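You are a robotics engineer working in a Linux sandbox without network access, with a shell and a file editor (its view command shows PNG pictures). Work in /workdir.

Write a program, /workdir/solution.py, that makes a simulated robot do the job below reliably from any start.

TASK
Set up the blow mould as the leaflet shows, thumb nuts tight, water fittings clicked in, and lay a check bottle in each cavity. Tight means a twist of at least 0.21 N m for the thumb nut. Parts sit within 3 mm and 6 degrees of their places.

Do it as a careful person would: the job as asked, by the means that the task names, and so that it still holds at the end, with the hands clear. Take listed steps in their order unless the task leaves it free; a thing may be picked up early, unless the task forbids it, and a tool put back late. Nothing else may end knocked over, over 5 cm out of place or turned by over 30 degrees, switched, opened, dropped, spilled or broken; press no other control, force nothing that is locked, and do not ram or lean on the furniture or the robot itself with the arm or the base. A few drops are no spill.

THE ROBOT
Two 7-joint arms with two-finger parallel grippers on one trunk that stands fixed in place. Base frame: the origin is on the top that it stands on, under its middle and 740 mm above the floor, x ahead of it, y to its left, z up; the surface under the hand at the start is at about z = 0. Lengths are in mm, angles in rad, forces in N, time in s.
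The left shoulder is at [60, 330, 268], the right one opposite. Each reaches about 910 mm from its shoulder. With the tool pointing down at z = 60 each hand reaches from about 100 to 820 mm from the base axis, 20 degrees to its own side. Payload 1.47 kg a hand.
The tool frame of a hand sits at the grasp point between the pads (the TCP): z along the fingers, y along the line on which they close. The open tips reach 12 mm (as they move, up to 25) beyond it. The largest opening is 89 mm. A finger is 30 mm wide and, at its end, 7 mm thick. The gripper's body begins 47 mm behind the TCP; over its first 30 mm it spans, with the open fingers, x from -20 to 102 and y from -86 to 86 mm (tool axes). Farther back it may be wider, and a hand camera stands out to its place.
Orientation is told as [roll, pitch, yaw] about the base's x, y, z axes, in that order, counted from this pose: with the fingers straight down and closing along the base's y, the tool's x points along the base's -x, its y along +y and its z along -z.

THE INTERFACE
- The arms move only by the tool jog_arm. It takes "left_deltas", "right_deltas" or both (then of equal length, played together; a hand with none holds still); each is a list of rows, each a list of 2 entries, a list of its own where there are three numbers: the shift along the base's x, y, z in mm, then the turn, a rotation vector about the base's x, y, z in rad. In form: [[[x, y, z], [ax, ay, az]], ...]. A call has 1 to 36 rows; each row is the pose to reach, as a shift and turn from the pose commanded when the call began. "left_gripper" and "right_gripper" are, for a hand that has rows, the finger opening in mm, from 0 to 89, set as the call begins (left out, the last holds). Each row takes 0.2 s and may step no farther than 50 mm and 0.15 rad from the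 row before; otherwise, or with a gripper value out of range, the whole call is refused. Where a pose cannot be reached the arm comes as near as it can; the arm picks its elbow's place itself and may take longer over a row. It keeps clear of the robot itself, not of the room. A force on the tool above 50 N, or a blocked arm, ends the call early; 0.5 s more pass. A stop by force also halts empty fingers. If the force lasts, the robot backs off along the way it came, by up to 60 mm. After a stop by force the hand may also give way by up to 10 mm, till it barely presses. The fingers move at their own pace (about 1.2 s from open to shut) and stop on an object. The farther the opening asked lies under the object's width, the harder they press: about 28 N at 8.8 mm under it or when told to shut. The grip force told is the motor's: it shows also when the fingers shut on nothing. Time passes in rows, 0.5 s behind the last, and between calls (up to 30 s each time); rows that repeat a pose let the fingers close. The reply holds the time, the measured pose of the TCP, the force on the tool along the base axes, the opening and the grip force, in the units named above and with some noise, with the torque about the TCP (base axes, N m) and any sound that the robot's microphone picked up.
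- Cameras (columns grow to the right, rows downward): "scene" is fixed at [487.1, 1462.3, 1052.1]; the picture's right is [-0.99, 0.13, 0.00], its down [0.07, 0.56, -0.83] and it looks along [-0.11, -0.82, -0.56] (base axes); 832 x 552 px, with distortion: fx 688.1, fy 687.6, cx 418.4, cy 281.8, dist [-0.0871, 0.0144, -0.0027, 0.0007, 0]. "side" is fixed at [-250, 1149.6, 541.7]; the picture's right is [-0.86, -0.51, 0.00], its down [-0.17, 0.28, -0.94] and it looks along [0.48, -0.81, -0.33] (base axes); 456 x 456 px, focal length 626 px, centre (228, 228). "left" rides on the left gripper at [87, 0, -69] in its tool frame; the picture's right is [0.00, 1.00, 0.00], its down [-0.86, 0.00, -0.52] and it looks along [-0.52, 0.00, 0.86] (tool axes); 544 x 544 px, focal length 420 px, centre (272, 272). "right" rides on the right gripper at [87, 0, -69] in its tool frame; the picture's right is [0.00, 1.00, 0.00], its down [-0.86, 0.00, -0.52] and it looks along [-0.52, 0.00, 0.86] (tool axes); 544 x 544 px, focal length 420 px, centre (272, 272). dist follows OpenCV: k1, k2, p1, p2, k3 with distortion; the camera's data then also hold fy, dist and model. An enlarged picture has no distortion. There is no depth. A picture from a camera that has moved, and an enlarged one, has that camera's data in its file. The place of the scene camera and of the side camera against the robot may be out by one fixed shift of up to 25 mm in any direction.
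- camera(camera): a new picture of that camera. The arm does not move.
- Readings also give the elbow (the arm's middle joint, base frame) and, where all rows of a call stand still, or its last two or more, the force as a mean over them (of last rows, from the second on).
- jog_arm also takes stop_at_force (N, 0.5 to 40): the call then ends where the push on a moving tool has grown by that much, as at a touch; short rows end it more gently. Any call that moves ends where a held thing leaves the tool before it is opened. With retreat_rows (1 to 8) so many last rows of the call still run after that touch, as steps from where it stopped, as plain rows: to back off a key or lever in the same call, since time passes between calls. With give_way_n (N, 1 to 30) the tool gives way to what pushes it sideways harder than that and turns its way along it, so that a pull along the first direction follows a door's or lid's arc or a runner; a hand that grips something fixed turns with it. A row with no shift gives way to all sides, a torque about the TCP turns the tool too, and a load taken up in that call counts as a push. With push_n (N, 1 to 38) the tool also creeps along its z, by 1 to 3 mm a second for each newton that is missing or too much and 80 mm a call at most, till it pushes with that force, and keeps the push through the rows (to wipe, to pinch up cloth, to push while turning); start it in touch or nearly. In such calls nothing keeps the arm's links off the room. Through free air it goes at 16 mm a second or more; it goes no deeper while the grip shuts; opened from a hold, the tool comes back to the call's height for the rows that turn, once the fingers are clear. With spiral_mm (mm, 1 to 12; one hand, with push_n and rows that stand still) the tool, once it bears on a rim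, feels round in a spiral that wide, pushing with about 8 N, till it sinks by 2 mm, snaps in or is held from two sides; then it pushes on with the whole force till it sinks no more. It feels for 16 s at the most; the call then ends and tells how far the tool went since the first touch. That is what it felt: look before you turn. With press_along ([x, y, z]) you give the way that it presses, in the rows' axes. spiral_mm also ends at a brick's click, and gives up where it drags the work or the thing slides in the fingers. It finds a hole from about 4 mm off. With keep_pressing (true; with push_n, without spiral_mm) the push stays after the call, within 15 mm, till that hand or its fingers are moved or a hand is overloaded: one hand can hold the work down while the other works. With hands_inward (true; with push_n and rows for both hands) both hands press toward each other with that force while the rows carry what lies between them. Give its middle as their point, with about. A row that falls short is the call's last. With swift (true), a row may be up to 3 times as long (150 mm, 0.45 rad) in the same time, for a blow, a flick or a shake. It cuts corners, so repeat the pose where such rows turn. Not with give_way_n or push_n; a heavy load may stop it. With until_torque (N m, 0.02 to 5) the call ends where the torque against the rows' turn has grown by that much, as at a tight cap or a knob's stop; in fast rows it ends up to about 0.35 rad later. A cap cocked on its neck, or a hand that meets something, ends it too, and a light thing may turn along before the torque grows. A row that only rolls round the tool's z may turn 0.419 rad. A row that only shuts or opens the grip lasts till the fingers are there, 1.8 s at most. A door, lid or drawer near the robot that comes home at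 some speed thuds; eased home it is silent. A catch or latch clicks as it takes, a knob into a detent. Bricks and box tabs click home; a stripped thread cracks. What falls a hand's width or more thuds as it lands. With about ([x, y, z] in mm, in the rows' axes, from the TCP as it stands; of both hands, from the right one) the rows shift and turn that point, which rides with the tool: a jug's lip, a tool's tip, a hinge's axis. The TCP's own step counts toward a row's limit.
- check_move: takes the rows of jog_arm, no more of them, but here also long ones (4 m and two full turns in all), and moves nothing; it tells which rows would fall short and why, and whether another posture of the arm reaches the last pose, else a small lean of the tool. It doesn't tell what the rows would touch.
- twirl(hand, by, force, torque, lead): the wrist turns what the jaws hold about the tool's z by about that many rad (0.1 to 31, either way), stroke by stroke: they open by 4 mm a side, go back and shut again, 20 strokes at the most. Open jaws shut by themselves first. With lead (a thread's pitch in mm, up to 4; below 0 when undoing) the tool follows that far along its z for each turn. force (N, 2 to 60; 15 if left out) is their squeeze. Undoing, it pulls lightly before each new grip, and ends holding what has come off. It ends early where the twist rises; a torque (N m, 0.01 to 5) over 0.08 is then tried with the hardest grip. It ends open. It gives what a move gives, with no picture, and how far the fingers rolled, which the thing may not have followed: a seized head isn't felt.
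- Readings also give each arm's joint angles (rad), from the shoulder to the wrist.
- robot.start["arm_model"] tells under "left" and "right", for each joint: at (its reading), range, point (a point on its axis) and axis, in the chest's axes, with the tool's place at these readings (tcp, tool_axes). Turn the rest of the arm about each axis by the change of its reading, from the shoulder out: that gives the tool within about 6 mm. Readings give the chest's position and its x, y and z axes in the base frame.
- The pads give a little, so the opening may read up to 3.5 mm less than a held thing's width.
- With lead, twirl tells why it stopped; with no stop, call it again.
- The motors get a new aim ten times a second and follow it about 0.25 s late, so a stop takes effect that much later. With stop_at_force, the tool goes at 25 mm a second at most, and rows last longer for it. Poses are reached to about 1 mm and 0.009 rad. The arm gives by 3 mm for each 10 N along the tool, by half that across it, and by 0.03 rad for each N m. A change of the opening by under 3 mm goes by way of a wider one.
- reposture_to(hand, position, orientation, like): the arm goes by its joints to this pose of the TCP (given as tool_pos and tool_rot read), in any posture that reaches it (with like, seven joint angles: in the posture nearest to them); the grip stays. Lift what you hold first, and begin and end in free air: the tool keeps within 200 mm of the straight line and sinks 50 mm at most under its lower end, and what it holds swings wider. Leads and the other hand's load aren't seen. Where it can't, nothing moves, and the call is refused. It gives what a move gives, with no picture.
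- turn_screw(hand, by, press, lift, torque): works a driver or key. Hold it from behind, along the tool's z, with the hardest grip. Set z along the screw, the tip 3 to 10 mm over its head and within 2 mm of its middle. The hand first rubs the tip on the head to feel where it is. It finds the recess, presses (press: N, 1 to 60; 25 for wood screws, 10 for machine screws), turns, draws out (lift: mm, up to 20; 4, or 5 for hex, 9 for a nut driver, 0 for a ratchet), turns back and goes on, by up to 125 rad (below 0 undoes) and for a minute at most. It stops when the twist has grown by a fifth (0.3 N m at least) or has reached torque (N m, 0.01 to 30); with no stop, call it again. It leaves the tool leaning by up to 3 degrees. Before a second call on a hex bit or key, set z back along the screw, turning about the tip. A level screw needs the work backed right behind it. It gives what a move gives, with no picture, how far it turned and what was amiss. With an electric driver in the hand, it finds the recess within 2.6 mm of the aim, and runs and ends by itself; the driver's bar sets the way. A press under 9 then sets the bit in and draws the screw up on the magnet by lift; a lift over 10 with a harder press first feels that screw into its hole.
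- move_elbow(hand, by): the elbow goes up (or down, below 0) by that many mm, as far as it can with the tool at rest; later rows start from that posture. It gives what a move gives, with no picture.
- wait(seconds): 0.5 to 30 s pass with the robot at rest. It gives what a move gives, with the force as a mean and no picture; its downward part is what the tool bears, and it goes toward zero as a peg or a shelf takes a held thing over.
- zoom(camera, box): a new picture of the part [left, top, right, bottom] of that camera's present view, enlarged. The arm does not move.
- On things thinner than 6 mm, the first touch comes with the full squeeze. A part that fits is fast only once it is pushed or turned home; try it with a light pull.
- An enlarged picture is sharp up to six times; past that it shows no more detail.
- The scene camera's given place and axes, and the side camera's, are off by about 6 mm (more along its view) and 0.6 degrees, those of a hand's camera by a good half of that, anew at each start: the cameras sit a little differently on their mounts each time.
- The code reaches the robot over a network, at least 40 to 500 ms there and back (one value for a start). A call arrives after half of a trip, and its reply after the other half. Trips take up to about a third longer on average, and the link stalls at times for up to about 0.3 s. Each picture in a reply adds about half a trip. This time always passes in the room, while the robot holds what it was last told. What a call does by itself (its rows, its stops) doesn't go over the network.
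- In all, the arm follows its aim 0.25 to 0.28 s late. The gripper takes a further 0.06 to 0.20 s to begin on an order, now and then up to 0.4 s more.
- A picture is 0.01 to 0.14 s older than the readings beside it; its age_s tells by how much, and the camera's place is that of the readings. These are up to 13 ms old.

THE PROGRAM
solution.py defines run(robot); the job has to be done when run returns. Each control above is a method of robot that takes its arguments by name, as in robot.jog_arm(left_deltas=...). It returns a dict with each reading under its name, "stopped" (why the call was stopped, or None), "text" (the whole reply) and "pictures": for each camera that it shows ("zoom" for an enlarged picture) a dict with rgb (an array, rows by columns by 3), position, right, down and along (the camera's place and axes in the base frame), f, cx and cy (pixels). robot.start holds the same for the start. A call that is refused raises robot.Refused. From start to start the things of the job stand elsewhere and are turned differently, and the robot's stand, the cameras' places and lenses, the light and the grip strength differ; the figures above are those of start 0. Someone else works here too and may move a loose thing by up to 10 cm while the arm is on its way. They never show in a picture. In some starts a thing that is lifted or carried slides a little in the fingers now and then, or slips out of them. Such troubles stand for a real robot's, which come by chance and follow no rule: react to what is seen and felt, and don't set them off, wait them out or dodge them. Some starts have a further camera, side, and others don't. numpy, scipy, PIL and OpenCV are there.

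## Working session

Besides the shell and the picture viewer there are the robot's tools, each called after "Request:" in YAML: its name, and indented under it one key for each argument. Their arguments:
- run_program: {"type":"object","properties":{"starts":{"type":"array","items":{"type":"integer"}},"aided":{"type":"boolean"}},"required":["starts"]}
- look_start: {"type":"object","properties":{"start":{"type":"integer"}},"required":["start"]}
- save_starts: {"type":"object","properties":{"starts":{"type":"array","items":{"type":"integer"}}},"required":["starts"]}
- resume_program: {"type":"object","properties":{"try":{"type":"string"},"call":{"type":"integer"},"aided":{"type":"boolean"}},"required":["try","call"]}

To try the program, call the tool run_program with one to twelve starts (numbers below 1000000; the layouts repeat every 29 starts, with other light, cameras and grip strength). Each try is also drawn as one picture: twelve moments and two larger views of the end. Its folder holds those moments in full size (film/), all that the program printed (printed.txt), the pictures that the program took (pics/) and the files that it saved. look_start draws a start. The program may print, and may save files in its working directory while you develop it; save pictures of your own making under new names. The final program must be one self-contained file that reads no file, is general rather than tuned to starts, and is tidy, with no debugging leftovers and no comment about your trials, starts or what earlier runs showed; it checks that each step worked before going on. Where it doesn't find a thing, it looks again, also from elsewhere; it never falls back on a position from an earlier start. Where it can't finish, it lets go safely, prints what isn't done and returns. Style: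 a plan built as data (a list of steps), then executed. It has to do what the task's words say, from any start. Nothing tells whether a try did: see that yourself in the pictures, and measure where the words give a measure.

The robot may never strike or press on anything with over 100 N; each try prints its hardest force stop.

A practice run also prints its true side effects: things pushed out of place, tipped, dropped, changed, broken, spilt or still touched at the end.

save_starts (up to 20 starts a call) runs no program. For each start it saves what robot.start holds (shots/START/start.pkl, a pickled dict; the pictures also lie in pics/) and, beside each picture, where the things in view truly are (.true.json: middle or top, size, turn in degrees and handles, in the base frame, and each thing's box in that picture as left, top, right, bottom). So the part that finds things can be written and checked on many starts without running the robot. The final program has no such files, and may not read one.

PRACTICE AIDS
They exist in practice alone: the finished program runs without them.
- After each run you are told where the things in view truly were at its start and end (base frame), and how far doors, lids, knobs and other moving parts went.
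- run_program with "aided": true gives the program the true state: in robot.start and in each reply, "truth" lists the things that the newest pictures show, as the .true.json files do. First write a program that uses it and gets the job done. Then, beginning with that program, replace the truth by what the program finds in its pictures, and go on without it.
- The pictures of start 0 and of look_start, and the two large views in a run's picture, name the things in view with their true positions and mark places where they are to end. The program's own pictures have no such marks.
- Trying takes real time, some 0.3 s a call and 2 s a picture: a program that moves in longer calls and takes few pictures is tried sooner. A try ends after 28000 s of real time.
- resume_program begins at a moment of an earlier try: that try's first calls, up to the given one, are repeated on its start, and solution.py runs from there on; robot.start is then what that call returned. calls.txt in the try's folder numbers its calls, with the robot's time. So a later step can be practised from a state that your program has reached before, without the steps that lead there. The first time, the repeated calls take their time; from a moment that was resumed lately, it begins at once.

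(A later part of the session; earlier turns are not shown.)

```bash
cd /workdir; cat dev/src/30_fit.py dev/src/35_search.py
```

```text
# ---------------------------------------------------------------- pictures and edge fitting

def in_sight(points, eyes, things):
    """Which points none of the things hides from the eye, or from each point's own eye."""
    seen = np.ones(len(points), bool)
    for thing in things:
        back = inv(thing.pose)
        seen &= ~thing.shape.hides(apply(back, points), apply(back, eyes))
    return seen


def sample(image, pixels):
    return cv2.remap(image, pixels.astype(np.float32), None, cv2.INTER_CUBIC, borderMode=cv2.BORDER_REPLICATE)


def given_pose(picture):
    """The pose that a picture gives for its camera, with the axes right, down and along."""
    axes = np.column_stack([picture["right"], picture["down"], picture["along"]])
    return frame(picture["position"], turn(rotvec(axes)))


class Camera:
    """A hand's camera."""

    def __init__(self, picture, tool):
        given, read = given_pose(picture), tool @ CAMERA
        self.shift, self.spin = (read - given)[:3, 3], read[:3, :3] @ given[:3, :3].T
        self.correction = np.eye(4)     # how it really sits on its mount
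        self.tint = None                # the bench's tint in its pictures

    def read_pose(self, picture):
        """A picture's pose, without the fixed offset that it has against the readings of the tool."""
        given = given_pose(picture)
        return frame(given[:3, 3] + self.shift, self.spin @ given[:3, :3])


class View:
    """A picture with the pose of its camera, and what of the robot screens it."""

    def __init__(self, picture, camera, jaws, balls):
        self.given, self.camera, self.rgb = camera.read_pose(picture), camera, picture["rgb"]
        self.f, self.centre = picture["f"], np.array([picture["cx"], picture["cy"]]) - 0.5
        self.tool = self.given @ inv(CAMERA)
        self.screens, self.balls = [Thing(jaws, self.tool)], balls

    @property
    def pose(self):
        return self.given @ self.camera.correction

    @property
    def eye(self):
        return self.pose[:3, 3]

    def local(self, points):
        return (points - self.eye) @ self.pose[:3, :3]

    def project(self, points):
        p = self.local(points)
        return self.centre + self.f * p[..., :2] / np.maximum(p[..., 2:], 1.0)

    def scale(self, point):
        """Pixels to a mm at that point."""
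        return self.f / max(self.local(point)[2], 1.0)

    def ray(self, pixel):
        xy = (np.asarray(pixel, float) - self.centre) / self.f
        return unit(np.concatenate([xy, np.ones_like(xy[..., :1])], -1) @ self.pose[:3, :3].T)

    def on_level(self, pixel, height):
        ray = self.ray(pixel)
        return self.eye + ray * (height - self.eye[2]) / np.minimum(ray[..., 2:], -1e-3)

    def holds(self, pixels, border=3):
        return ((pixels > border) & (pixels < np.array(self.rgb.shape[1::-1]) - 1 - border)).all(-1)

    def sees(self, points, others=()):
        return self.holds(self.project(points)) & in_sight(points, self.eye, (*self.screens, *others))

    def silhouette(self, things, margin=0.0):
        """The pixels that the things cover, grown by a margin in mm."""
        mask = np.zeros(self.rgb.shape[:2], np.uint8)
        for thing in things:
            for solid in thing.shape.solids:
                corners = apply(thing.pose, solid.corners)
                if self.local(corners)[:, 2].max() > 1:
                    hull = cv2.convexHull(self.project(corners).clip(-9000, 9000).round().astype(np.int32))
                    cv2.fillConvexPoly(mask, hull, 1)
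                    cv2.polylines(mask, [hull], True, 1, int(min(1 + 2 * margin * self.scale(corners.mean(0)), 60)))
        return mask > 0

    @property
    def chroma(self):
        logs = np.log(cv2.GaussianBlur(self.rgb.astype(np.float32), (0, 0), 0.8) + 6)
        return logs[..., [0, 2]] - logs[..., 1:2]

    @property
    @functools.lru_cache(12)
    def colours(self):
        """A mask for each colour, judged against the bench."""
        redder, bluer = np.moveaxis(self.chroma - self.camera.tint, -1, 0)
        cooler = 0.85 * bluer - 0.53 * redder
        red = (redder > 0.3) & (redder > -1.9 * bluer)
        orange = (cooler < -0.27) & (redder > -0.45 * bluer) & ~red
        masks = dict(red=red, orange=orange, brass=(bluer < -0.22) & (redder < -0.45 * bluer),
                     blue=(cooler > 0.55) & (redder < -0.3), grey=(cooler > 0.09) & (cooler < 0.55) & ~red)
        masks["bench"] = np.hypot(redder, bluer) < 0.09
        masks["clear"] = masks["grey"] | masks["bench"]
        return masks

    @functools.lru_cache(10)
    def blurred(self, sigma):
        return cv2.GaussianBlur(np.sqrt(self.rgb.astype(np.float32) + 8) * 20, (0, 0), sigma)

    def tones(self, sigma):
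        """The picture smoothed by about sigma, on a scale that lifts the contrast of dark faces, and that sigma."""
        sigma = 0.8 * 1.5 ** round(np.log(max(sigma, 0.8) / 0.8) / np.log(1.5))
        return self.blurred(sigma), sigma

    def visible_edges(self, shape, pose, others=()):
        edges = shape.outline(apply(inv(pose), self.eye))
        return edges[self.sees(apply(pose, edges[:, :3]), others)]

    def normals(self, edges, pose):
        points = apply(pose, edges[:, :3])
        pixels = self.project(points)
        way = unit(self.project(points + 0.1 * edges[:, 3:] @ pose[:3, :3].T) - pixels)
        return points, pixels, way[:, ::-1] * (1, -1)

    def find_edges(self, pixels, normals, reach):
        """Offset (pixels) and strength (0 to 1) of the likeliest edge across each model point."""
        image, sigma = self.tones(reach / 7)
        offsets = np.linspace(-reach, reach, 29)
        spots = pixels[:, None] + offsets[:, None] * normals[:, None]
        sideways = (normals[:, ::-1] * (1, -1))[:, None] * 1.5 * sigma
        profile = sum(sample(image, spots + k * sideways) for k in (-1, 0, 1)) / 3
        pitch = offsets[1] - offsets[0]
        slope = norm(profile[:, 2:] - profile[:, :-2], axis=2) / (2 * pitch) * np.hypot(sigma, 1)
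        before, here, after = slope[:, :-2], slope[:, 1:-1], slope[:, 2:]
        peaks = (here > before) & (here >= after)
        merit = peaks * here / (here + 8) * np.exp(-(offsets[2:-2] / reach) ** 2 * 1.5)
        best = np.arange(len(pixels)), merit.argmax(1)
        a, b, c = before[best], here[best], after[best]
        offset = offsets[2:-2][best[1]] + pitch * np.clip(0.5 * (a - c) / (a - 2 * b + c - 1e-6), -1, 1)
        return offset, peaks[best] * b ** 2 / (b ** 2 + 9)

    def pulls(self, edges, pose, reach):
        """Each edge point, its gradient (mm across the edge for each mm of shift), its miss and weight."""
        points, pixels, normals = self.normals(edges, pose)
        p = self.local(points)
        scale = self.f / np.median(p[:, 2])
        reach_px = max(reach * scale, 3.0)
        offset, strength = self.find_edges(pixels, normals, reach_px)
        gradient = np.column_stack([normals, -(normals * p[:, :2]).sum(1) / p[:, 2]]) * self.f / p[:, 2:] / scale
        weight = strength / (1 + (offset / (0.25 * reach_px)) ** 2)
        return points, gradient @ self.pose[:3, :3].T, offset / scale, weight


ON_LEVEL = np.diag([9, 9, 0, 0, 0, 0.2])
ANYHOW = np.diag([9, 9, 9, 0.4, 0.4, 0.4])


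def scan(shape, pose, candidates, views, slack, others=()):
    """That one of a stack of candidates near a pose whose edges the views show best, to within slack mm."""
    scores = np.zeros(len(candidates))
    for view in views:
        edges = view.visible_edges(shape, pose, others)
        edges = edges[::1 + len(edges) // min(400, 1_500_000 // len(candidates))]
        if len(edges):
            image, sigma = view.tones(slack * view.scale(apply(pose, shape.middle)))
            pixels, across = view.project(apply(candidates, edges[:, :3])), sigma * view.normals(edges, pose)[2]
            step = norm(sample(image, pixels + across) - sample(image, pixels - across), axis=-1)
            scores += (step / (step + 8)).sum(1)
    return candidates[scores.argmax()]


def refine(shape, pose, views, freedom, others=(), reaches=(2.5, 1.6, 1.0, 0.6, 0.4)):
    """Pull a pose onto the pictures' edges. The columns of freedom are its likely shifts and turns."""
    moved = np.zeros(6)
    for reach in reaches:
        seen = [(view, view.visible_edges(shape, pose, others)) for view in views]
        for _ in range(3):
            about = apply(pose, shape.middle)
            lhs, rhs = np.eye(6), -moved
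            for view, edges in seen:
                if len(edges) > 5:
                    points, gradient, miss, weight = view.pulls(edges, pose, reach)
                    rows = np.hstack([gradient, np.cross(points - about, gradient)]) @ freedom
                    weight = weight / max(reach, 0.6) ** 2
                    lhs, rhs = lhs + rows.T @ (rows * weight[:, None]), rhs + rows.T @ (miss * weight)
            step = np.linalg.solve(lhs, rhs)
            moved += step
            step = freedom @ step
            pose = shifted(turned(pose, step[3:], about), step[:3])
    return pose


def agreement(shape, pose, views, others=(), within=0.35):
    """The share of the model's visible edges that the pictures show."""
    votes = [np.zeros(8)]
    for view in views:
        edges = view.visible_edges(shape, pose, others)
        if len(edges):
            _, pixels, normals = view.normals(edges, pose)
            slack = max(within * view.scale(apply(pose, shape.middle)), 0.9)
            offset, strength = view.find_edges(pixels, normals, 3.5 * slack)
            votes.append(strength * np.exp(-0.5 * (offset / slack) ** 2))
    return float(np.concatenate(votes).mean())


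def adjust_camera(shape, pose, views):
    """Fit a camera's mount to its pictures of a level shape. Gives the shape's pose, if enough of them agree."""
    camera, sightings = views[0].camera, []
    for view in views:
        shifts = grid(*[steps(-16, 16, 2)] * 2, [0]) @ view.pose[:3, :3].T
        own = scan(shape, pose, shifted(np.tile(pose, (len(shifts), 1, 1)), shifts), [view], 2)
        own = refine(shape, own, [view], ANYHOW, (), (5, 5, 3, 3, 2, 1.2, 0.8, 0.8))
        marks = view.visible_edges(shape, own)[::10, :3]
        if len(marks) > 15 and agreement(shape, own, [view]) > 0.65:
            sightings.append((view, marks, view.project(apply(own, marks))))

    def misses(p):
        camera.correction = frame(p[:3], turn(p[3:6] / 300))
        trial = pose @ frame((p[6], p[7], 0), turn(Z * p[8] / 300))
        return np.concatenate([0.05 * p] + [(view.project(apply(trial, marks)) - pixels).ravel()
                                            for view, marks, pixels in sightings])

    best = least_squares(misses, np.zeros(9), loss="soft_l1", f_scale=0.4).x
    if len(sightings) < 3 or np.median(abs(misses(best))) > 0.6:
        return None
    return pose @ frame((best[6], best[7], 0), turn(Z * best[8] / 300))
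# ---------------------------------------------------------------- searching pictures

SIGHTS = sphere(200)
BEARINGS = 8
DOUBTFUL, LIKELY, CERTAIN = 0.42, 0.56, 0.68     # merits of a fit


def bench_tint(views):
    """The chroma of the bench, which is the warmest of the large surfaces."""
    chroma = np.vstack([view.chroma[::4, ::4].reshape(-1, 2) for view in views])
    warmth = chroma[:, 0] - chroma[:, 1]
    low, high = np.percentile(warmth, (80, 93))
    guess = np.median(chroma[(warmth >= low) & (warmth <= high)], axis=0)
    return np.median(chroma[norm(chroma - guess, axis=1) < 0.07], axis=0)


def robot_mask(view):
    """The pixels that show the robot's arms and fingers."""
    mask = view.silhouette(view.screens, 3).astype(np.uint8)
    for centre, radius in view.balls:
        rim = centre + (radius + 18) * SIGHTS
        rim = rim[view.local(rim)[:, 2] > 20]
        if len(rim):
            cv2.fillConvexPoly(mask, cv2.convexHull(view.project(rim).round().astype(np.int32)), 1)
    return mask > 0


class Overview:
    """Several pictures of the bench, read as maps."""
    PITCH = 3.0

    def __init__(self, views):
        self.views = views
        self.xs, self.ys = np.arange(-150, 850, self.PITCH), np.arange(-1050, 1050, self.PITCH)
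        self.clear = [~robot_mask(view) for view in views]

    def share(self, colour, height):
        """How much each spot at that height looks of that colour, from -1 to 1; 0 where it is not seen."""
        spots = grid(self.xs, self.ys, [height]).reshape(len(self.xs), -1, 3)
        votes, seen = 0, 0
        for view, clear in zip(self.views, self.clear):
            layers = np.dstack([clear * (2.0 * view.colours[colour] - 1), clear]).astype(np.float32)
            layers = cv2.remap(layers, view.project(spots).astype(np.float32), None, cv2.INTER_LINEAR)
            votes, seen = votes + layers[..., 0], seen + layers[..., 1]
        return votes / np.maximum(seen, 1)

    def bench(self):
        """The lowest and the highest x and y at which the bench is seen."""
        mask = cv2.morphologyEx((self.share("bench", 0) > 0.3).astype(np.uint8), cv2.MORPH_OPEN, np.ones((5, 5)))
        return np.percentile(np.column_stack([self.xs[rows], self.ys[columns]]), (0.05, 99.95), axis=0)

    def oblongs(self, length, width, height, taken=()):
        """The level poses, best first, at which a grey oblong lies apart from the things already taken."""
        grey = self.share("grey", height)
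        spots = grid(self.xs, self.ys, [0]).reshape(*grey.shape, 3)
        for thing in taken:
            local = apply(inv(thing.pose), spots)[..., :2]
            grey[((local > thing.shape.low[:2] - 5) & (local < thing.shape.high[:2] + 5)).all(-1)] = -0.5
        half = int(np.hypot(length, width) / 2 / self.PITCH) + 5
        offsets = grid(*[np.arange(-half, half + 1) * self.PITCH] * 2, [0]).reshape(2 * half + 1, -1, 3)
        scores, yaws = [], steps(-0.2, 0.2, 0.04)
        for yaw in yaws:
            outside = (abs(offsets @ turn(Z * yaw))[..., :2] - (length / 2, width / 2)).max(-1)
            inner, rim = outside < 0, (outside > 0) & (outside < 10)
            scores.append(cv2.filter2D(grey, -1, inner / inner.sum() - rim / rim.sum(), borderType=cv2.BORDER_CONSTANT))
        best, best_yaw = np.max(scores, 0), np.argmax(scores, 0)
        for _ in range(5):
            peak = np.unravel_index(best.argmax(), best.shape)
            yield frame(spots[peak], turn(Z * yaws[best_yaw[peak]]))
            best[norm(spots - spots[peak], axis=-1) < min(length, width)] = -2


def unexplained(view, room, bench):
    """For each colour, and for sharp edges, the pixels on the bench that the known things do not account for."""
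    plain = room.all_of(MOULD, TRAY, BAR, BAR_REST)
    known_edges, scale = np.zeros(view.rgb.shape[:2], np.uint8), view.scale(view.eye * (1, 1, 0))
    for thing in plain:
        for pixel in view.project(apply(thing.pose, view.visible_edges(thing.shape, thing.pose)[:, :3])):
            cv2.circle(known_edges, pixel.round().astype(int).tolist(), 1, 1, -1)
    to_edge = cv2.distanceTransform(1 - known_edges, cv2.DIST_L2, 3) / scale
    ground = view.on_level(np.indices(known_edges.shape)[::-1].transpose(1, 2, 0), 0)[..., :2]
    free = ((ground > bench[0] + 6) & (ground < bench[1] - 6)).all(-1) & ~robot_mask(view)
    free &= ~view.silhouette(room.besides(*plain, *room.all_of(NECK, BODY)), 4)
    beside_inserts = ~view.silhouette(room.all_of(NECK, BODY), 4)
    tones = view.tones(1)[0]
    slope = np.hypot(*(norm(cv2.Sobel(tones, -1, *way), axis=-1) for way in ((1, 0), (0, 1)))) / 8
    masks = {colour: view.colours[colour] & (to_edge > 2) for colour in ("blue", "red", "orange", "brass")}
    masks["grey"] = view.colours["grey"] & ~view.silhouette(plain, 3) & beside_inserts
    masks["sharp"] = (slope > 20) & (to_edge > 3) & beside_inserts
    return {cue: mask & free for cue, mask in masks.items()}


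def blobs(view, mask):
    """The area in square mm and the middle pixel of each patch of a mask."""
    scale = view.scale(view.eye * (1, 1, 0))
    joined = cv2.morphologyEx(mask.astype(np.uint8), cv2.MORPH_CLOSE, np.ones((1 + 2 * round(2 * scale),) * 2))
    joined = cv2.morphologyEx(joined, cv2.MORPH_OPEN, np.ones((3, 3)))
    _, _, stats, middles = cv2.connectedComponentsWithStats(joined)
    return [(area / scale ** 2, middle) for area, middle in zip(stats[1:, cv2.CC_STAT_AREA], middles[1:])]


@functools.cache
def template(shape, sight):
    """Some of the edge points, about the shape's middle, that are seen from one direction."""
    edges = shape.outline(shape.middle + 330 * SIGHTS[sight])
    return edges[np.linspace(0, len(edges) - 1, 130).astype(int)] - (*shape.middle, 0, 0, 0)


def clues(view, colour, centre, pitch, half):
    """Maps around a point, pitch mm to a pixel: edges for each bearing, then the colour."""
    step = view.scale(centre) * pitch
    warp = np.column_stack([np.eye(2) * step, view.project(centre) - half * step])

    def patch(image):
        return cv2.warpAffine(image, warp, (2 * half + 1,) * 2, flags=cv2.INTER_LINEAR | cv2.WARP_INVERSE_MAP,
                              borderMode=cv2.BORDER_REPLICATE)

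    tones = patch(view.tones(0.4 * step)[0])
    across, down = cv2.Sobel(tones, -1, 1, 0, ksize=1), cv2.Sobel(tones, -1, 0, 1, ksize=1)
    energy = (across ** 2 + down ** 2).sum(-1)
    maps = []
    for t in np.arange(BEARINGS) * np.pi / BEARINGS:
        along = ((np.cos(t) * across + np.sin(t) * down) ** 2).sum(-1)
        response = (along / (energy + 1)) ** 4 * energy / (energy + 14 ** 2)
        maps.append(0.5 * response + 0.5 * cv2.dilate(response, np.ones((3, 3))))
    maps.append(patch(cv2.blur(view.colours[colour].astype(np.float32), (1 + int(step),) * 2)))
    return np.array(maps, np.float32)


def guesses(kind, turns, spots, views, count):
    """The poses, with the kind's middle at one of the spots, whose edges and colour suit the views best."""
    shape, centre = kind.shape, spots.mean(0)
    pitch = match_pitch(shape)
    totals = []
    for view in views:
        step = view.scale(centre) * pitch
        offsets = np.round((view.project(spots) - view.project(centre)) / step).astype(int)
        span, rim = abs(offsets).max(), int(1.3 * shape.radius / pitch) + 1
        windows = sliding_window_view(clues(view, kind.colour, centre, pitch, span + rim), (2 * span + 1,) * 2, (1, 2))
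        flatten = (view.project(centre + np.eye(3)) - view.project(centre)) / step
        sights = (turns.transpose(0, 2, 1) @ unit(view.eye - centre) @ SIGHTS.T).argmax(1)
        totals.append((windows, (offsets[:, 1] + span) * (2 * span + 1) + offsets[:, 0] + span, flatten, sights, rim))
    found = []
    for i, spin in enumerate(turns):
        score = 0
        for windows, where, flatten, sights, rim in totals:
            edges, to_map = template(shape, sights[i]), spin.T @ flatten
            pixels, ways = edges[:, :3] @ to_map, edges[:, 3:] @ to_map
            bearing = np.round(np.arctan2(ways[:, 0], -ways[:, 1]) * BEARINGS / np.pi).astype(int) % BEARINGS
            pixels = np.round(np.vstack([pixels, 0.75 * pixels[::4]])).astype(int).clip(-rim, rim) + rim
            layer = np.append(bearing, np.full(len(pixels) - len(bearing), BEARINGS))
            score = score + windows[layer, pixels[:, 1], pixels[:, 0]].mean(0).ravel()[where]
        found.append((score.max(), frame(spots[score.argmax()] - spin @ shape.middle, spin)))
    poses = []
    for _, pose in sorted(found, key=lambda item: -item[0]):
        if all(np.greater(mismatch(kind, pose, other), (4 * pitch, 0.4)).any() for other in poses):
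            poses.append(pose)
        if len(poses) == count:
            break
    return poses


def match_pitch(shape):
    return max(1.0, shape.radius / 18)


def mismatch(kind, a, b):
    """The distance and the angle between two poses of a kind, leaving out turns that do not show."""
    distance = norm(apply(a, kind.shape.middle) - apply(b, kind.shape.middle))
    if kind.is_round:
        return distance, angle(a[:3, 2], b[:3, 2])
    return distance, min(norm(rotvec((inv(a) @ b @ like)[:3, :3])) for like in kind.likes)


def attitudes(kind, usual):
    """Turns in which a kind may lie: as it usually rests, or any."""
    if usual:
        ups, yaws = kind.rests[:1], circle(1 if kind.is_round and kind.rests[0] @ Z else 36)
    elif kind.is_round:
        return turn([swing(Z, axis) for axis in sphere(400)])
    else:
        ups, yaws = [*np.eye(3), *-np.eye(3), *sphere(140)], circle(30)
    return np.array([turn(Z * yaw) @ turn(swing(up, Z)) for up in ups for yaw in yaws])


def merit(thing, views, room):
    """How well a thing explains the views, from about 0 to 1."""
    others = room.besides(thing)
    if any(other.kind is thing.kind and norm(other.middle - thing.middle) < 9 for other in others):
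        return 0.0
    if thing.kind is BOTTLE and any(norm(apply(body.pose, Z * INSERT_HEIGHT) - thing.middle) < 14
                                    for body in room.all_of(BODY) if body.placed):
        return 0.0      # an empty cavity has the same outline
    edges = agreement(thing.shape, thing.pose, views, others)
    inside, spill = [], []
    for view in views:
        colour, body = view.colours[thing.kind.colour], view.silhouette([thing])
        free = ~view.silhouette([*others, *view.screens], 1)
        rim = view.silhouette([thing], 6) & ~view.silhouette([thing], 2) & free
        inside.append(colour[body].sum() / (body.sum() + 1))
        spill.append((view.colours["grey"] if thing.kind is BOTTLE else colour)[rim].sum() / (rim.sum() + 500))
    gap = room.touch(thing)
    unreal = 0.04 * max(0, gap - 1.5) + 0.09 * max(0, -gap - 1.5)
    return edges - max(0, 0.35 - np.mean(inside)) - 0.5 * np.mean(spill) - unreal


def settle(thing, views, room):
    """Set a thing that is nearly level exactly so, on what it rests on."""
    up = thing.pose[:3, :3] @ thing.kind.rests[0]
    if angle(up, Z) < 0.07:
        thing.pose = turned(thing.pose, swing(up, Z), thing.middle)
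        standing = shifted(thing.pose, Z * room.lift_to_stand(thing))
        thing.pose = refine(thing.shape, standing, views, ON_LEVEL, room.besides(thing), (1.6, 1.0, 0.6, 0.4))


def polish(thing, views, room):
    """Refit a thing from nearby poses, as its fit may have caught on a highlight or a shadow."""
    for jolt in np.random.default_rng(0).normal(size=(16, 6)) * np.repeat((2.2, 0.08), 3):
        pose = shifted(turned(thing.pose, jolt[3:], thing.middle), jolt[:3])
        rival = Thing(thing.kind, refine(thing.shape, pose, views, ANYHOW, room.things, (2.2, 1.3, 0.7, 0.4)))
        rival.merit = merit(rival, views, room)
        if rival.merit > thing.merit:
            thing.pose, thing.merit = rival.pose, rival.merit


def identify(kinds, point, views, room):
    """The thing of one of the kinds that best explains the views near a point, if any does at all."""
    found = []
    for usual in (True, False):
        for kind in kinds:
            pitch, reach = match_pitch(kind.shape), 14 + 0.5 * kind.shape.radius
            spots = point + grid(*[np.arange(-reach, reach, 1.3 * pitch)] * 3)
            spots = spots[(spots[:, 2] > 3) & (room.distance(spots, reach=99) < kind.shape.radius + 2)]
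            for pose in guesses(kind, attitudes(kind, usual), spots, views, 2 if usual else 6) if len(spots) else ():
                reaches = np.geomspace(2 * pitch, 0.5, 5)
                found.append(Thing(kind, refine(kind.shape, pose, views, ANYHOW, room.things, reaches), tuple(views)))
                found[-1].merit = merit(found[-1], views, room)
        found = sorted(found, key=lambda thing: -thing.merit)[:3]
        if found and found[0].merit > CERTAIN:
            break
    else:
        for thing in found:
            if thing.merit > DOUBTFUL - 0.08:
                polish(thing, views, room)
    best = max(found, key=lambda thing: thing.merit, default=None)
    if best is None or best.merit < DOUBTFUL:
        return None
    settle(best, views, room)
    return best


def bottle_leads(view, room, bench):
    """The lying bottles that a wide picture may show. Being clear, they are told by their outline alone."""
    spots = grid(steps(*bench[:, 0], 4), steps(*bench[:, 1], 4), BOTTLE_RADIUS + np.array([0, TRAY_TOP, MOULD_TOP]))
    spots = spots[view.holds(view.project(spots))]
    spots = spots[abs(room.distance(spots, room.all_of(LEAFLET), 40) - BOTTLE_RADIUS) < 6]
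    spots = spots[view.sees(spots, room.all_of(LEAFLET, ARM_COLUMN, POLE))]
    tiles = spots // (120, 120, 50)
    for tile in np.unique(tiles, axis=0):
        pose = guesses(BOTTLE, attitudes(BOTTLE, True), spots[(tiles == tile).all(1)], [view], 1)[0]
        lead = Thing(BOTTLE, refine(BOTTLE.shape, pose, [view], ON_LEVEL, room.things, (5, 3, 1.5)))
        lead.merit = merit(lead, [view], room)
        if lead.merit > LIKELY and view.sees(apply(lead.pose, BOTTLE.shape.skin[::9])).mean() > 0.5:
            yield lead
```

```bash
cd /workdir; cat dev/src/60_look.py
```

```text
# ---------------------------------------------------------------- looking about

def looking_poses(point, distances, leans, yaws):
    """Tool poses whose camera looks at a point, leaning from the vertical by each of the leans."""
    poses = []
    for distance, lean, yaw in itertools.product(distances, leans, yaws):
        camera = frame(axes=turn(Z * yaw) @ turn(Y * (0.545 - lean)) @ HAND_DOWN) @ frame(axes=CAMERA[:3, :3])
        poses.append(shifted(camera, point - distance * camera[:3, 2]) @ inv(CAMERA))
    return np.array(poses)


class Eyes:
    """Finds things with the hand cameras and keeps the room up to date."""

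    def __init__(self, rig):
        self.rig, self.room, self.bench, self.mould = rig, rig.room, None, None
        self.doubts = []
        self.mould_for = {}     # the mould's pose by each arm's own measure

    def go_look(self, poses, costs, hands=HANDS):
        """Bring a hand to the best of some looking poses, and open its fingers out of the picture."""
        rig = self.rig
        clear = (rig.hand_clearance(poses, WIDEST) > 14) & (apply(poses, PALM.skin)[..., 2].min(1) > CRUISE + 60)
        rig.reach(poses, np.where(clear, costs, np.inf), hands)
        if rig.gap < WIDEST - 3:
            rig.jaws(WIDEST)

    def look_at(self, point, half, earlier=(), hands=HANDS, distance=320, lean=0.55, ignore=()):
        """A picture of half mm around a point, from a side that the earlier views did not have."""
        poses = looking_poses(point, [distance], (0.25, 0.545, 0.8), circle(12))
        eyes = (poses @ CAMERA)[:, :3, 3]
        marks = point + np.vstack([8 * sphere(8), ring(0 * Z, 20, 12)[:, :3]])
        marks = marks[self.room.distance(marks, ignore) > 0]
        seen = in_sight(np.tile(marks, (len(eyes), 1)), np.repeat(eyes, len(marks), 0), self.room.besides(*ignore))
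        costs = 0.3 * (~seen).reshape(len(eyes), -1).sum(1) + 1.5 * abs(np.arccos(unit(eyes - point)[:, 2]) - lean)
        for view in earlier:
            costs += 3 * np.maximum(0, 0.8 - np.arccos(np.clip(unit(eyes - point) @ unit(view.eye - point), -1, 1)))
        self.go_look(poses, costs, hands)
        return self.rig.view(point, half)

    def look_down(self, x, y, height=500.0, yaw=0.0):
        """A wide picture of the bench around a spot."""
        leans, yaws = (0, 0.2, 0.4), yaw + np.array([0, 0.3, -0.3, 0.7, -0.7, 1.5, -1.5, np.pi])
        costs = np.add.outer(4 * np.array(leans), 1.5 * abs(yaws - yaw)).ravel()
        self.go_look(looking_poses(np.array([x, y, 0.0]), [height], leans, yaws), costs,
                     [HANDS[y < 0]] if self.mould is None else HANDS)
        return self.rig.view()

    def fit_flat(self, kind, pose, views, span, yaw=0.04):
        """How well, and at what level pose within span mm and a yaw of a guess, a large thing suits the views."""
        others = [thing for thing in self.room.things if thing.kind is not kind or kind is BAR]
        near = [shifted(turned(pose, Z * t, pose[:3, 3]), shift) for t in steps(-yaw, yaw, 0.04)
                for shift in grid(*[steps(-span, span, 4)] * 2, [0])]
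        pose = scan(kind.shape, pose, np.array(near), views, 2.5, others)
        pose = refine(kind.shape, pose, views, ON_LEVEL, others, (6, 4, 3))
        return agreement(kind.shape, pose, views, others, 2.5), pose

    def find_flat(self, overview, kind, height, level=0.0):
        """Add the large flat thing whose top, at that height, shows in the overview as a grey oblong."""
        top = kind.shape.solids[0]
        for spot in overview.oblongs(*(top.high - top.low)[:2], height, self.room.all_of(MOULD, TRAY, BAR)):
            fits = [self.fit_flat(kind, spot @ frame(Z * level, turn(Z * yaw)), overview.views, 24)
                    for yaw in ((0,) if kind is BAR else (0, np.pi))]
            score, pose = max(fits, key=lambda fit: fit[0])
            if score > 0.55:
                self.room.things.append(Thing(kind, pose))
                return self.room.things[-1]
        return None

    def calibrate(self, wide_views):
        """Fit the mounts of both cameras, and the mould's pose, to pictures of the mould."""
        spots = ((0, 100, 0.25), (-40, 0, 0.8), (40, -60, 0.545), (0, 0, 0.25), (-30, 60, 0.545), (0, -90, 0.545))
        for hand, side in zip(HANDS[::-1], SIDES[::-1]):
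            views, wide = [], [view for view in wide_views if view.camera is self.rig.cameras[hand]]
            for x, y, lean in spots:
                point = apply(self.mould.pose, (x, side * y, MOULD_TOP + 10))
                views.append(self.look_at(point, 200, views, [hand], distance=260, lean=lean))
                pose = adjust_camera(MOULD.shape, self.mould.pose, views + wide) if len(views) > 2 else None
                if pose is not None and sum(agreement(MOULD.shape, pose, [view]) > 0.5 for view in views) > 2:
                    self.mould_for[hand] = pose
                    break
            else:
                raise Trouble(f"the {hand} camera's pictures of the mould do not agree")
        self.mould.pose = between(*self.mould_for.values())

    def survey(self):
        """Find the mould, calibrate the cameras on it, and find everything else."""
        views = [self.look_down(290, y) for y in (-130, 130)]
        for view in views:
            view.camera.tint = bench_tint([view])
        for more in ((), (-380, 380), (0,)):
            views += [self.look_down(330, y) for y in more]
            self.mould = self.find_flat(Overview(views), MOULD, MOULD_TOP)
            if self.mould:
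                break
        else:
            raise Trouble("the mould is not to be seen")
        middle = self.mould.pose[1, 3]
        views += [self.look_down(310, middle + y) for y in (500, 250, 0, -250, -500)]
        for camera in self.rig.cameras.values():
            camera.tint = bench_tint([view for view in views if view.camera is camera])
        behind = frame(self.mould.pose[:3, 3] + 260 * X, LEAFLET_LEAN)
        leaflet = Thing(LEAFLET, self.fit_flat(LEAFLET, behind, views, 40)[1])
        self.room.things.append(leaflet)
        self.calibrate(views)
        leaflet.pose = self.fit_flat(LEAFLET, leaflet.pose, views, 12)[1]
        self.bench = Overview(views).bench()
        self.gather(views)
        self.search()

    def missing(self):
        return [kind for kind in (*SMALL_KINDS, BAR) if len(self.room.all_of(kind)) < kind.count]

    def look_over(self, spots):
        """Take wide pictures from some spots, and bring the room up to date by them."""
        views = []
        for spot in spots:
            with contextlib.suppress(Trouble):
                views.append(self.look_down(*spot))
        if views:
            self.follow_moved(views)
            self.gather(views)

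    def look_around(self, point):
        self.look_over([(np.clip(point[0], 200, 500), point[1] + y, 450, 0) for y in (-70, 70)])

    def search(self, near=None):
        """Look over the bench, first near a point, until no part is missing. In the end the doubtful ones count."""
        if near is not None and self.missing():
            self.look_around(near)
        ys = self.mould.pose[1, 3] + np.array([500, 250, 0, -250, -500])
        for spots in ([(310, y, 500, 0) for y in ys],
                      [(x, y, 400, yaw) for x, yaw in ((170, 1.5), (470, -1.5)) for y in ys]):
            if self.missing():
                self.look_over(spots)
        for thing in sorted(self.doubts, key=lambda doubt: -doubt.merit):
            if thing.kind in self.missing() and self.room.touch(thing) > -3:
                self.room.things.append(thing)
        self.doubts = []

    def follow_moved(self, views):
        """Follow the stands if they have been pushed, and forget loose things that are no longer in their places."""
        for thing in self.room.all_of(LEAFLET, BAR_REST):
            before = agreement(thing.shape, thing.pose, views, self.room.besides(thing), 2.5)
            score, pose = self.fit_flat(thing.kind, thing.pose, views, 48, 0.4) if before < 0.6 else (0, None)
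            if score > max(0.55, before + 0.15):
                thing.pose = pose
        for thing in self.room.all_of(*SMALL_KINDS, BAR, TRAY):
            others, marks = self.room.besides(thing), apply(thing.pose, thing.shape.skin[::5])
            clear = [view for view in views if view.sees(marks, others).mean() > 0.6
                     and not robot_mask(view)[view.silhouette([thing])].any()]
            if clear and not thing.placed and agreement(thing.shape, thing.pose, clear, others, 1.2) < 0.25:
                self.room.things.remove(thing)

    def find_again(self, thing):
        """Look for a thing where it last was, and then farther off."""
        self.room.things = self.room.besides(thing)
        last = self.resting_point(np.linspace(thing.middle, thing.middle * (1, 1, 0), 60))
        found = thing.kind in self.missing() and self.check_lead([thing.kind], last)
        if found:
            found.rechecked = norm(found.middle - thing.middle) < 3
        self.search(last)

    def inspect(self, kinds, point):
        """Look at a point from two or three sides, and tell what is there."""
        radius, views, thing = max(kind.shape.radius for kind in kinds), [], None
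        for lean in (0.55, 0.55, 0.25):
            aim = thing.middle if thing else point
            views.append(self.look_at(aim, 28 + radius, views, [self.rig.hand] if views else HANDS, lean=lean))
            if len(views) > 1:
                thing = identify(kinds, point, views, self.room)
                if thing and thing.merit > CERTAIN and thing.is_level:
                    break
        return thing

    def check_lead(self, kinds, point):
        """Add the thing that is at a point to the room, or keep it in mind if it is doubtful."""
        with contextlib.suppress(Trouble):
            thing = self.inspect(kinds, point)
            if thing and thing.merit > LIKELY:
                self.room.things.append(thing)
                return thing
            self.doubts += [thing] if thing else []
        return None

    def gather_flat(self, views):
        """Find the tray with its bottles, and the bars on their rest."""
        overview = Overview(views)
        tray = not self.room.all_of(TRAY) and self.find_flat(overview, TRAY, TRAY_TOP)
        while BAR in self.missing() and not self.room.all_of(BAR_REST) and self.find_flat(overview, BAR, 20, level=16):
            bars = self.room.all_of(BAR)
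            if len(bars) == BAR.count:
                rest = frame((bars[0].middle + bars[1].middle) * (0.5, 0.5, 0), bars[0].pose[:3, :3])
                rest = refine(BAR_REST.shape, rest, views, ON_LEVEL, bars, (5, 3, 2))
                self.room.things.append(Thing(BAR_REST, rest))
        for y in (-40, 40):
            if tray and BOTTLE in self.missing():
                self.check_lead([BOTTLE], apply(tray.pose, (73, y, 42)))

    def gather_bottles(self, views):
        """Inspect the few places that look most like a bottle."""
        leads = [lead for view in views for lead in bottle_leads(view, self.room, self.bench)]
        for _ in range(4):
            if leads and BOTTLE in self.missing():
                point = max(leads, key=lambda lead: lead.merit).middle
                leads = [lead for lead in leads if norm(lead.middle - point) > 30]
                self.check_lead([BOTTLE], point)

    def gather(self, views):
        """Inspect what the views show besides the known things, until no part is missing."""
        self.gather_flat(views)
        if BOTTLE in self.missing():
            self.gather_bottles(views)
        masks = [unexplained(view, self.room, self.bench) for view in views]
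        for cue in masks[0]:
            duds = []
            while len(duds) < 5:
                kinds = [kind for kind in self.missing() if cue in (kind.colour, "sharp")]
                leads = [(area, self.aim_point(view, pixel)) for view, mask in zip(views, masks)
                         for area, pixel in blobs(view, mask[cue]) if kinds and area > 30]
                leads = [lead for lead in leads if all(norm(lead[1] - dud) > 20 for dud in duds)]
                if not leads:
                    break
                point = max(leads, key=lambda lead: lead[0])[1]
                thing = self.check_lead(kinds, point)
                if thing is None:
                    duds.append(point)
                    continue
                for view, mask in zip(views, masks):
                    covered = view.silhouette([thing], 5)
                    for layer in mask.values():
                        layer &= ~covered

    def resting_point(self, points):
        """The first of some falling points at which a small thing would lie on what is there."""
        below = points - Z * 17
        return points[np.argmax(self.room.distance(below, self.room.all_of(ARM_COLUMN, POLE, LEAFLET)) < 0)]

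    def aim_point(self, view, pixel):
        return self.resting_point(view.on_level(np.tile(pixel, (40, 1)), np.linspace(100, 0, 40)[:, None]))

    # ---- close looks from where the hand is

    def slid(self, thing, views, span):
        """The pose that suits the views best of those to which a thing may have slid by up to span mm."""
        shifts = grid(*[steps(-span, span, 1)] * 2, [0])
        near = shifted(np.tile(thing.pose, (len(shifts), 1, 1)), shifts)
        return scan(thing.shape, thing.pose, near, views, 0.7, self.room.besides(thing))

    def sight(self, thing, span):
        """The thing as one picture shows it within span mm of where it is taken to be, with its merit."""
        view, others = self.rig.view(thing.middle, thing.shape.radius + span + 8), self.room.besides(thing)
        fits = [refine(thing.shape, pose, [view], ON_LEVEL, others, (1.6, 1.0, 0.6, 0.4))
                for pose in (thing.pose, self.slid(thing, [view], span))]
        scores = [agreement(thing.shape, pose, [view], others, 0.5) for pose in fits]
        better = int(scores[1] > scores[0] + 0.03)
        return Thing(thing.kind, fits[better], (view,), scores[better])

    def measure(self, thing, views=()):
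        """Fit a thing, near where it is taken to be, to pictures from two sides. Gives how well they agree."""
        views, others = list(views), self.room.besides(thing)
        while len(views) < 2:
            views.append(self.look_at(thing.middle, thing.shape.radius + 14, views,
                                      [self.rig.hand] if views else HANDS, distance=240, ignore=[thing]))
        guesses = [thing.pose, shifted(thing.pose, 4 * Z), shifted(thing.pose, 9 * Z), self.slid(thing, views, 14)]
        fits = [refine(thing.shape, pose, views, ANYHOW, others) for pose in guesses]
        scores = [agreement(thing.shape, pose, views, others, 0.5) - 0.03 * (i > 0) for i, pose in enumerate(fits)]
        thing.pose = fits[np.argmax(scores)]
        return max(scores)

    def check_grasp(self):
        """Measure how the held thing sits in the fingers.

        A slide along the line of sight hardly shows, so it is believed only on strong evidence.
        """
        rig, thing, shape = self.rig, self.rig.held, self.rig.held.shape
        view, others = rig.view(thing.middle, shape.radius + 14), self.room.besides(thing)
        gripped, closing = view.tool @ inv(rig.grasp), view.tool[:3, 1]
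        middle, pads = apply(gripped, shape.middle), apply(view.tool, Z * (tip(rig.gap) - 6))
        ray = unit(np.cross(closing, np.cross(middle - view.eye, closing)))
        axes = np.column_stack([np.cross(closing, ray), closing, ray])
        slides, guesses = grid(steps(-14, 14, 0.7), [0], (-7, 0, 7)) @ axes.T, [gripped]
        for turns in ([0], steps(-0.3, 0.3, 0.06)):
            near = [shifted(np.tile(turned(gripped, closing * t, pads), (len(slides), 1, 1)), slides) for t in turns]
            scanned = scan(shape, gripped, np.vstack(near), [view], 0.6, others)
            depth = (apply(scanned, shape.middle) - middle) @ ray
            guesses += [shifted(scanned, ray * (along - depth)) for along in steps(-12, 12, 2)]
        freedom = np.kron(np.eye(2), axes) @ np.diag([1.0, 0.5, 0, 0.004, 0.05, 0.004])
        fits = []
        for pose in guesses:
            pose = refine(shape, pose, [view], freedom, others, (1.6, 1.0, 0.6, 0.4, 0.3))
            across, _, along = abs((apply(pose, shape.middle) - middle) @ axes)
            doubt = 0.04 * bool(fits) + 0.005 * across + along * (0.035 if across < 1.5 else 0.01)
            doubt += 0.5 * norm(rotvec(pose[:3, :3] @ gripped[:3, :3].T))
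            fits.append((agreement(shape, pose, [view], others) - doubt, pose))
        score, pose = max(fits, key=lambda fit: fit[0])
        if score < 0.35:
            raise Trouble(f"the {thing.kind.name} does not sit in the fingers as it should")
        rig.grasp = inv(pose) @ view.tool
        thing.pose = rig.tool() @ inv(rig.grasp)

    def mould_error(self, point):
        """The correction that a picture from here gives for places on the mould near a point."""
        view, others = self.rig.view(point, 90), self.room.besides(self.mould)
        known = self.mould_for[self.rig.hand]
        pose = refine(MOULD.shape, known, [view], ON_LEVEL / 8, others, (1.6, 1.0, 0.6, 0.4))
        is_sound = norm(apply(pose @ inv(known), point) - point) < 2.5 and agreement(
            MOULD.shape, pose, [view], others) > 0.4
        return (pose if is_sound else known) @ inv(self.mould.pose)
```

```bash
cd /workdir; cat dev/src/70_grasp.py
```

```text
# ---------------------------------------------------------------- planning how to move a thing

DEPTHS = (4, 5.5, 7, 9, 11, 14, 17, 20, 24, 29)     # how far the finger tips reach onto a thing
OFFSETS = (0, 5, -5, 9, -9, 12, -12)                # how far the pads stand aside
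STEEPEST = 1.62                                     # how far the hand may tilt
WAY_IN = (0, 14, 35, 70)                            # where on its way in the hand's room is checked
LEAST_ROOM = 0.5

Stop = namedtuple("Stop", "cost place opening posture")     # the thing's pose at one end of a move
Move = namedtuple("Move", "cost hand grip start end")
Shove = namedtuple("Shove", "cost hand posture start end")  # with the tool's poses


@dataclass(eq=False)
class Grip:
    cost: float
    pose: np.ndarray    # the tool's pose in the thing's frame
    width: float


@functools.cache
def grips(kind, phase):
    """The ways to hold a kind, in steps of the hand's pitch that begin at a share (phase) of one step.

    The cost grows as the hold gets shorter, shallower or more lopsided.
    """
    found = []
    for hold in kind.holds:
        is_endwise = hold.axis is Z     # all pitches are alike then
        for pitch in (np.arange(1 if is_endwise else 24) + phase) * np.pi / 12:
            z = turn(hold.axis * pitch) @ (X if is_endwise else -Z)
            axes = np.column_stack([np.cross(hold.axis, z), hold.axis, z])
            patch, middle = hold.patch @ axes, kind.shape.middle @ axes
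            for depth, offset in itertools.product(DEPTHS, OFFSETS):
                front = patch[:, 2].min() + depth
                reached = patch[(patch[:, 2] < front - 0.5) & (patch[:, 2] > front - PAD_LENGTH)]
                origin = np.array([reached[:, 0].mean() + offset, patch[0, 1], front - tip(hold.width)])
                touched = reached[abs(reached[:, 0] - origin[0]) < PAD_HALF_WIDTH - 2]
                if len(touched) > 3:
                    centre = touched.mean(0)
                    cost = 3 / norm(touched.std(0)) + 3 / (front - centre[2]) + 0.02 * norm(centre - middle)
                    found.append(Grip(cost + 0.04 * abs(offset) + is_endwise, frame(axes @ origin, axes), hold.width))
    return found


def fits_in_hand(kind, grip):
    skin = apply(inv(grip.pose), kind.shape.skin)
    return fingers(round(grip.width)).shape.bulk_distance(skin).min() > -0.7 and PALM.bulk_distance(skin).min() > 4


def is_axial(grip):
    return grip.pose[2, 2] < -0.999 and norm(grip.pose[:2, 3]) < 0.1


def is_by_head(grip):
    """Whether most of a pin sticks out of the fingers."""
    return is_axial(grip) and grip.pose[2, 3] - tip(grip.width) > 36


def hover_over(tools, places, kind):
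    """The tool poses, on the way out, at which the hand and what it holds are high enough to travel."""
    hand = np.vstack([fingers(20).shape.corners, PALM.corners])
    lowest = np.minimum(apply(tools, hand)[..., 2].min(-1), apply(places, kind.shape.corners)[..., 2].min(-1))
    way = way_out(tools)
    return shifted(tools, way * (np.maximum(CRUISE - lowest, 25) / way[..., 2])[..., None])


def tilt_cost(tools):
    tilt = np.arccos(np.clip(-tools[..., 2, 2], -1, 1))
    return np.where((tilt < STEEPEST) & (abs(tools[..., 2, 1]) < 0.8), 1.1 * tilt + abs(tools[..., 2, 1]), np.inf)


def squared(thing):
    """A thing's pose, with a round one turned about its axis so that its y axis is level."""
    if not thing.kind.is_round:
        return thing.pose
    z = thing.pose[:3, 2]
    y = unit(np.cross(z, X) if abs(z[2]) > 0.997 else np.cross(Z, z))
    return frame(thing.pose[:3, 3], np.column_stack([np.cross(y, z), y, z]))


class Planner:
    """Chooses the hand, the grip and the postures with which a thing goes from where it is to another place."""

    def __init__(self, eyes, thing, failed, hands=HANDS):
        self.rig, self.room, self.eyes, self.thing, self.kind = eyes.rig, eyes.room, eyes, thing, thing.kind
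        self.hands, self.failed = hands, failed
        self.starts = squared(thing) @ np.array(thing.kind.likes)
        self.room_at_start = functools.cache(lambda grip: self.elbow_room(grip, self.starts, (7, 4.5, 3)))
        self.start = functools.cache(
            lambda hand, grip: self.best_stop(hand, grip, self.starts, *self.room_at_start(grip)))

    def elbow_room(self, grip, places, spares):
        """For each place: a cost for how tight it is for the hand, and the best opening of the jaws."""
        tools = places @ grip.pose
        costs, openings = tilt_cost(tools), np.zeros(len(tools))
        left = np.flatnonzero(np.isfinite(costs) & (apply(tools, PALM.corners)[..., 2].min(1) > 4))
        shut = self.rig.hand_clearance(tools[left], grip.width, [self.thing], 7) if len(left) else np.zeros(0)
        left, shut, room = left[shut > LEAST_ROOM], shut[shut > LEAST_ROOM], np.zeros(len(tools))
        for spare in spares if len(left) else ():
            way = np.array([shifted(tools[left], way_out(tools[left]) * d) for d in WAY_IN])
            clear = self.rig.hand_clearance(way.reshape(-1, 4, 4), grip.width + 2 * spare, [self.thing], 7)
            clear = np.minimum(clear.reshape(len(way), -1).min(0), np.minimum(shut, spare))
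            better = clear > room[left]
            room[left[better]], openings[left[better]] = clear[better], grip.width + 2 * spare
        return np.where(room > LEAST_ROOM, costs + np.maximum(0, 6 - room) ** 2 / 16, np.inf), openings

    def reluctance(self, hand, tools):
        """A cost for each tool pose that is like one that did not work."""
        costs = np.zeros(len(tools))
        for other_hand, tool in self.failed:
            alike = norm(rotvec(tools[:, :3, :3] @ tool[:3, :3].T), axis=1) < 0.35
            costs += (0.5 + 2 * alike) * (other_hand == hand) * (norm(tools[:, :3, 3] - tool[:3, 3], axis=1) < 25)
        return costs

    def best_stop(self, hand, grip, places, costs, openings):
        usable = np.flatnonzero(np.isfinite(costs))
        tools = places[usable] @ grip.pose
        postures, strain = self.rig.postures(hand, hover_over(tools, places[usable], self.kind), tools)
        total = costs[usable] + strain + self.reluctance(hand, tools)
        total += 0.08 * abs(postures - self.rig.joints(hand)).max(1)
        i = total.argmin()
        return Stop(total[i], places[usable[i]], openings[usable[i]], postures[i])

    def roomy_grips(self, ends, suits, phase):
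        """The grips, good ones first, for which the hand has room at both ends of a move."""
        choice = list(filter(suits, grips(self.kind, phase)))
        poses = np.array([grip.pose for grip in choice])[:, None]
        bounds = [grip.cost for grip in choice] + tilt_cost(self.starts @ poses).min(1) + tilt_cost(ends @ poses).min(1)
        for grip in (choice[i] for i in bounds.argsort() if np.isfinite(bounds[i])):
            tightness = self.room_at_start(grip)[0].min()
            if np.isfinite(tightness) and fits_in_hand(self.kind, grip):
                at_end = self.elbow_room(grip, ends, (5, 3))
                if np.isfinite(at_end[0].min()):
                    yield grip.cost + tightness + at_end[0].min(), grip, at_end

    def direct(self, ends, suits=None, phase=0.0):
        """The best move that takes the thing to one of some poses, by a grip that suits, if there is one."""
        options, moves = self.roomy_grips(ends, suits, phase), []
        for round_ in range(8):
            batch = sorted(itertools.islice(options, 24), key=lambda option: option[0])
            for cost, grip, at_end in batch:
                if moves and cost > min(moves)[0] - 0.5:
                    break
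                for hand in self.hands:
                    start = self.start(hand, grip)
                    end = np.isfinite(start.cost) and self.best_stop(hand, grip, ends, *at_end)
                    if end and np.isfinite(end.cost):
                        total = grip.cost + start.cost + end.cost + 0.3 * (hand != self.rig.hand)
                        moves.append(Move(total + 1e-9 * len(moves), hand, grip, start, end))
            if not batch or (moves and min(moves).cost < 5 + round_):
                break
        return min(moves, default=None)

    def free_spots(self):
        """A few spots on the bench that have much room around them and suit both arms."""
        thing, (low, high) = self.thing, self.eyes.bench
        spots = grid(steps(140, 520, 20), steps(low[1] + 120, high[1] - 120, 20), [10])
        room = self.room.distance(spots, [thing], thing.shape.radius + 90, bench=False) - thing.shape.radius
        reaches = np.array([norm(spots - arm.base, axis=1) for arm in self.rig.arms.values()])
        merits = room - 0.15 * abs(reaches.min(0) - 390) - 0.1 * np.maximum(0, reaches.max(0) - 680)
        merits -= 0.04 * norm(spots - thing.middle, axis=1) + 1000 * (room < 12)
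        for _ in range(3):
            best = spots[merits.argmax()]
            merits[norm(spots - best, axis=1) < 150] = -np.inf
            yield best * (1, 1, 0)

    def resting_places(self):
        """For each way to rest that is no worse than the present one, and each free spot: the poses there."""
        kind = self.kind
        tilt = angle(self.thing.pose[:3, :3] @ kind.rests[0], Z)
        ledges = apply(self.eyes.mould.pose, grid([75, -55], [125, -125], [MOULD_TOP]))
        for up in kind.rests:
            gain, is_usual = tilt - angle(up, kind.rests[0]), up is kind.rests[0]
            rolls = kind.likes[::12] if kind.is_round and abs(up[2]) < 1 else kind.likes[:1]
            poses = np.array([frame(axes=turn(Z * yaw) @ turn(swing(up, Z))) @ roll
                              for yaw in circle(12) + np.pi / 12 for roll in rolls])
            centred = -apply(poses, kind.shape.middle[None])[:, 0] * (1, 1, 0)
            poses = shifted(poses, centred - np.outer(apply(poses, kind.shape.corners)[..., 2].min(1), Z))
            if is_usual or gain > -1:
                yield from (shifted(poses, spot) for spot in self.free_spots())
            if not is_usual and gain > 1:     # the mould's edge leaves room for a hand that lies level
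                yield from (shifted(poses, spot) for spot in ledges)

    def by_way_of_bench(self):
        """A move that sets the thing down where and how it is easier to take, if there is one."""
        tries = itertools.product((0.0, 0.5, 0.25, 0.75), self.resting_places())
        return next(filter(None, (self.direct(places, phase=phase) for phase, places in tries)), None)

    def slides(self):
        """Level directions, each with the lengths that the thing can slide and how crowded it is after each."""
        thing, lengths, (low, high) = self.thing, np.arange(0, 170, 10.0), self.eyes.bench
        skin = apply(thing.pose, thing.shape.skin)
        body = skin[skin[:, 2] > skin[:, 2].min() + 3]
        around = np.vstack([ring(thing.middle, thing.shape.radius + r, 12)[:, :3] for r in (0, 15, 30)])
        for way in turn(np.outer(np.arange(24) * np.pi / 12, Z)) @ self.eyes.mould.pose[:3, 0]:
            shifts, ends = lengths[:, None, None] * way, trail(frame(thing.middle), way, lengths)
            gaps = self.room.distance(body + shifts, [thing], 3).min(1)
            to_edges = np.hstack([ends[:, :2, 3] - low, high - ends[:, :2, 3]])
            stays_on_bench = (to_edges > np.minimum(to_edges[0] - 1, 160)).all(1)
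            free = np.logical_and.accumulate(stays_on_bench & (gaps > min(gaps[0], 0) - 2.5))
            crowding = 8 * (self.room.distance(around + shifts, [thing], 3) < 0).mean(1)
            crowding += 3 * norm(off_columns(ends, 200), axis=1) + 0.02 * np.maximum(0, abs(ends[:, 0, 3] - 330) - 190)
            if free[2]:
                yield way, lengths[free], crowding[free]

    def strokes(self, way, points):
        """Tool poses, with costs, from which some points of the tool meet the thing well when moved in a direction."""
        thing, reach = self.thing, points[:, 2].max()
        aside, low, high = np.cross(Z, way), *np.percentile(apply(thing.pose, thing.shape.skin)[:, 2], (0, 100))
        yaws, leans = np.arange(4) * np.pi / 2 + np.arctan2(way[1], way[0]), (0 * Z, -aside / 2, 0.8 * way, -0.8 * way)
        for yaw, lean, offset, level in itertools.product(yaws, leans, (0, 7, -7, 14, -14), (0.25, 0.7)):
            axes = turn(lean) @ turn(Z * yaw) @ HAND_DOWN
            tool = frame(thing.middle + offset * aside - reach * axes[:, 2], axes)
            tool = shifted(tool, Z * (low + level * (high - low) - apply(tool, points)[:, 2].min()))
            tools = trail(tool, way, np.arange(-thing.shape.radius - 24, 0, 2))
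            gaps = thing.shape.bulk_distance(apply(inv(thing.pose) @ tools, points)).min(1)
            if gaps[0] > 2.5 and gaps.min() < -3:
                glancing = 0.05 * abs(offset) + 0.4 * max(0, 7 + gaps.min())
                yield glancing + norm(lean) + level, tools[np.argmax(gaps < 2.5) - 1]

    def shove(self, pin=None, grip=None):
        """A level push, with shut jaws or with a pin in a grip, toward where the thing has more room, if any."""
        points = apply(inv(grip.pose), pin.shape.skin) if pin else fingers(0).shape.skin[::2]

        def is_clear(tools):
            to_hand = self.rig.hand_clearance(tools, grip.width if pin else 0, [self.thing, pin], 3)
            return np.minimum(to_hand, self.room.distance(apply(tools, points), [self.thing, pin], 3).min(1)) > 1

        shoves = []
        for way, lengths, crowding in sorted(self.slides(), key=lambda slide: slide[2].min())[:12]:
            for cost, start in self.strokes(way, points):
                if is_clear(trail(start, way_out(start), WAY_IN)).all():
                    tools = trail(start, way, lengths)
                    usable = np.logical_and.accumulate(is_clear(tools)) & (lengths > 15)
                    costs = np.where(usable, cost + crowding + 0.002 * lengths + 20 / (lengths + 1), np.inf)
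                    shoves.append((costs.min(), start, tools[costs.argmin()]))
        options = []
        for hand in self.hands if shoves else ():
            costs, starts, ends = map(np.array, zip(*shoves))
            postures, strain = self.rig.postures(hand, hover_over(starts, self.thing.pose, self.kind), starts, ends)
            total = costs + strain + self.reluctance(hand, starts)
            i = total.argmin()
            options += [Shove(total[i], hand, postures[i], starts[i], ends[i])] if np.isfinite(total[i]) else []
        return min(options, default=None, key=lambda option: option.cost)
```

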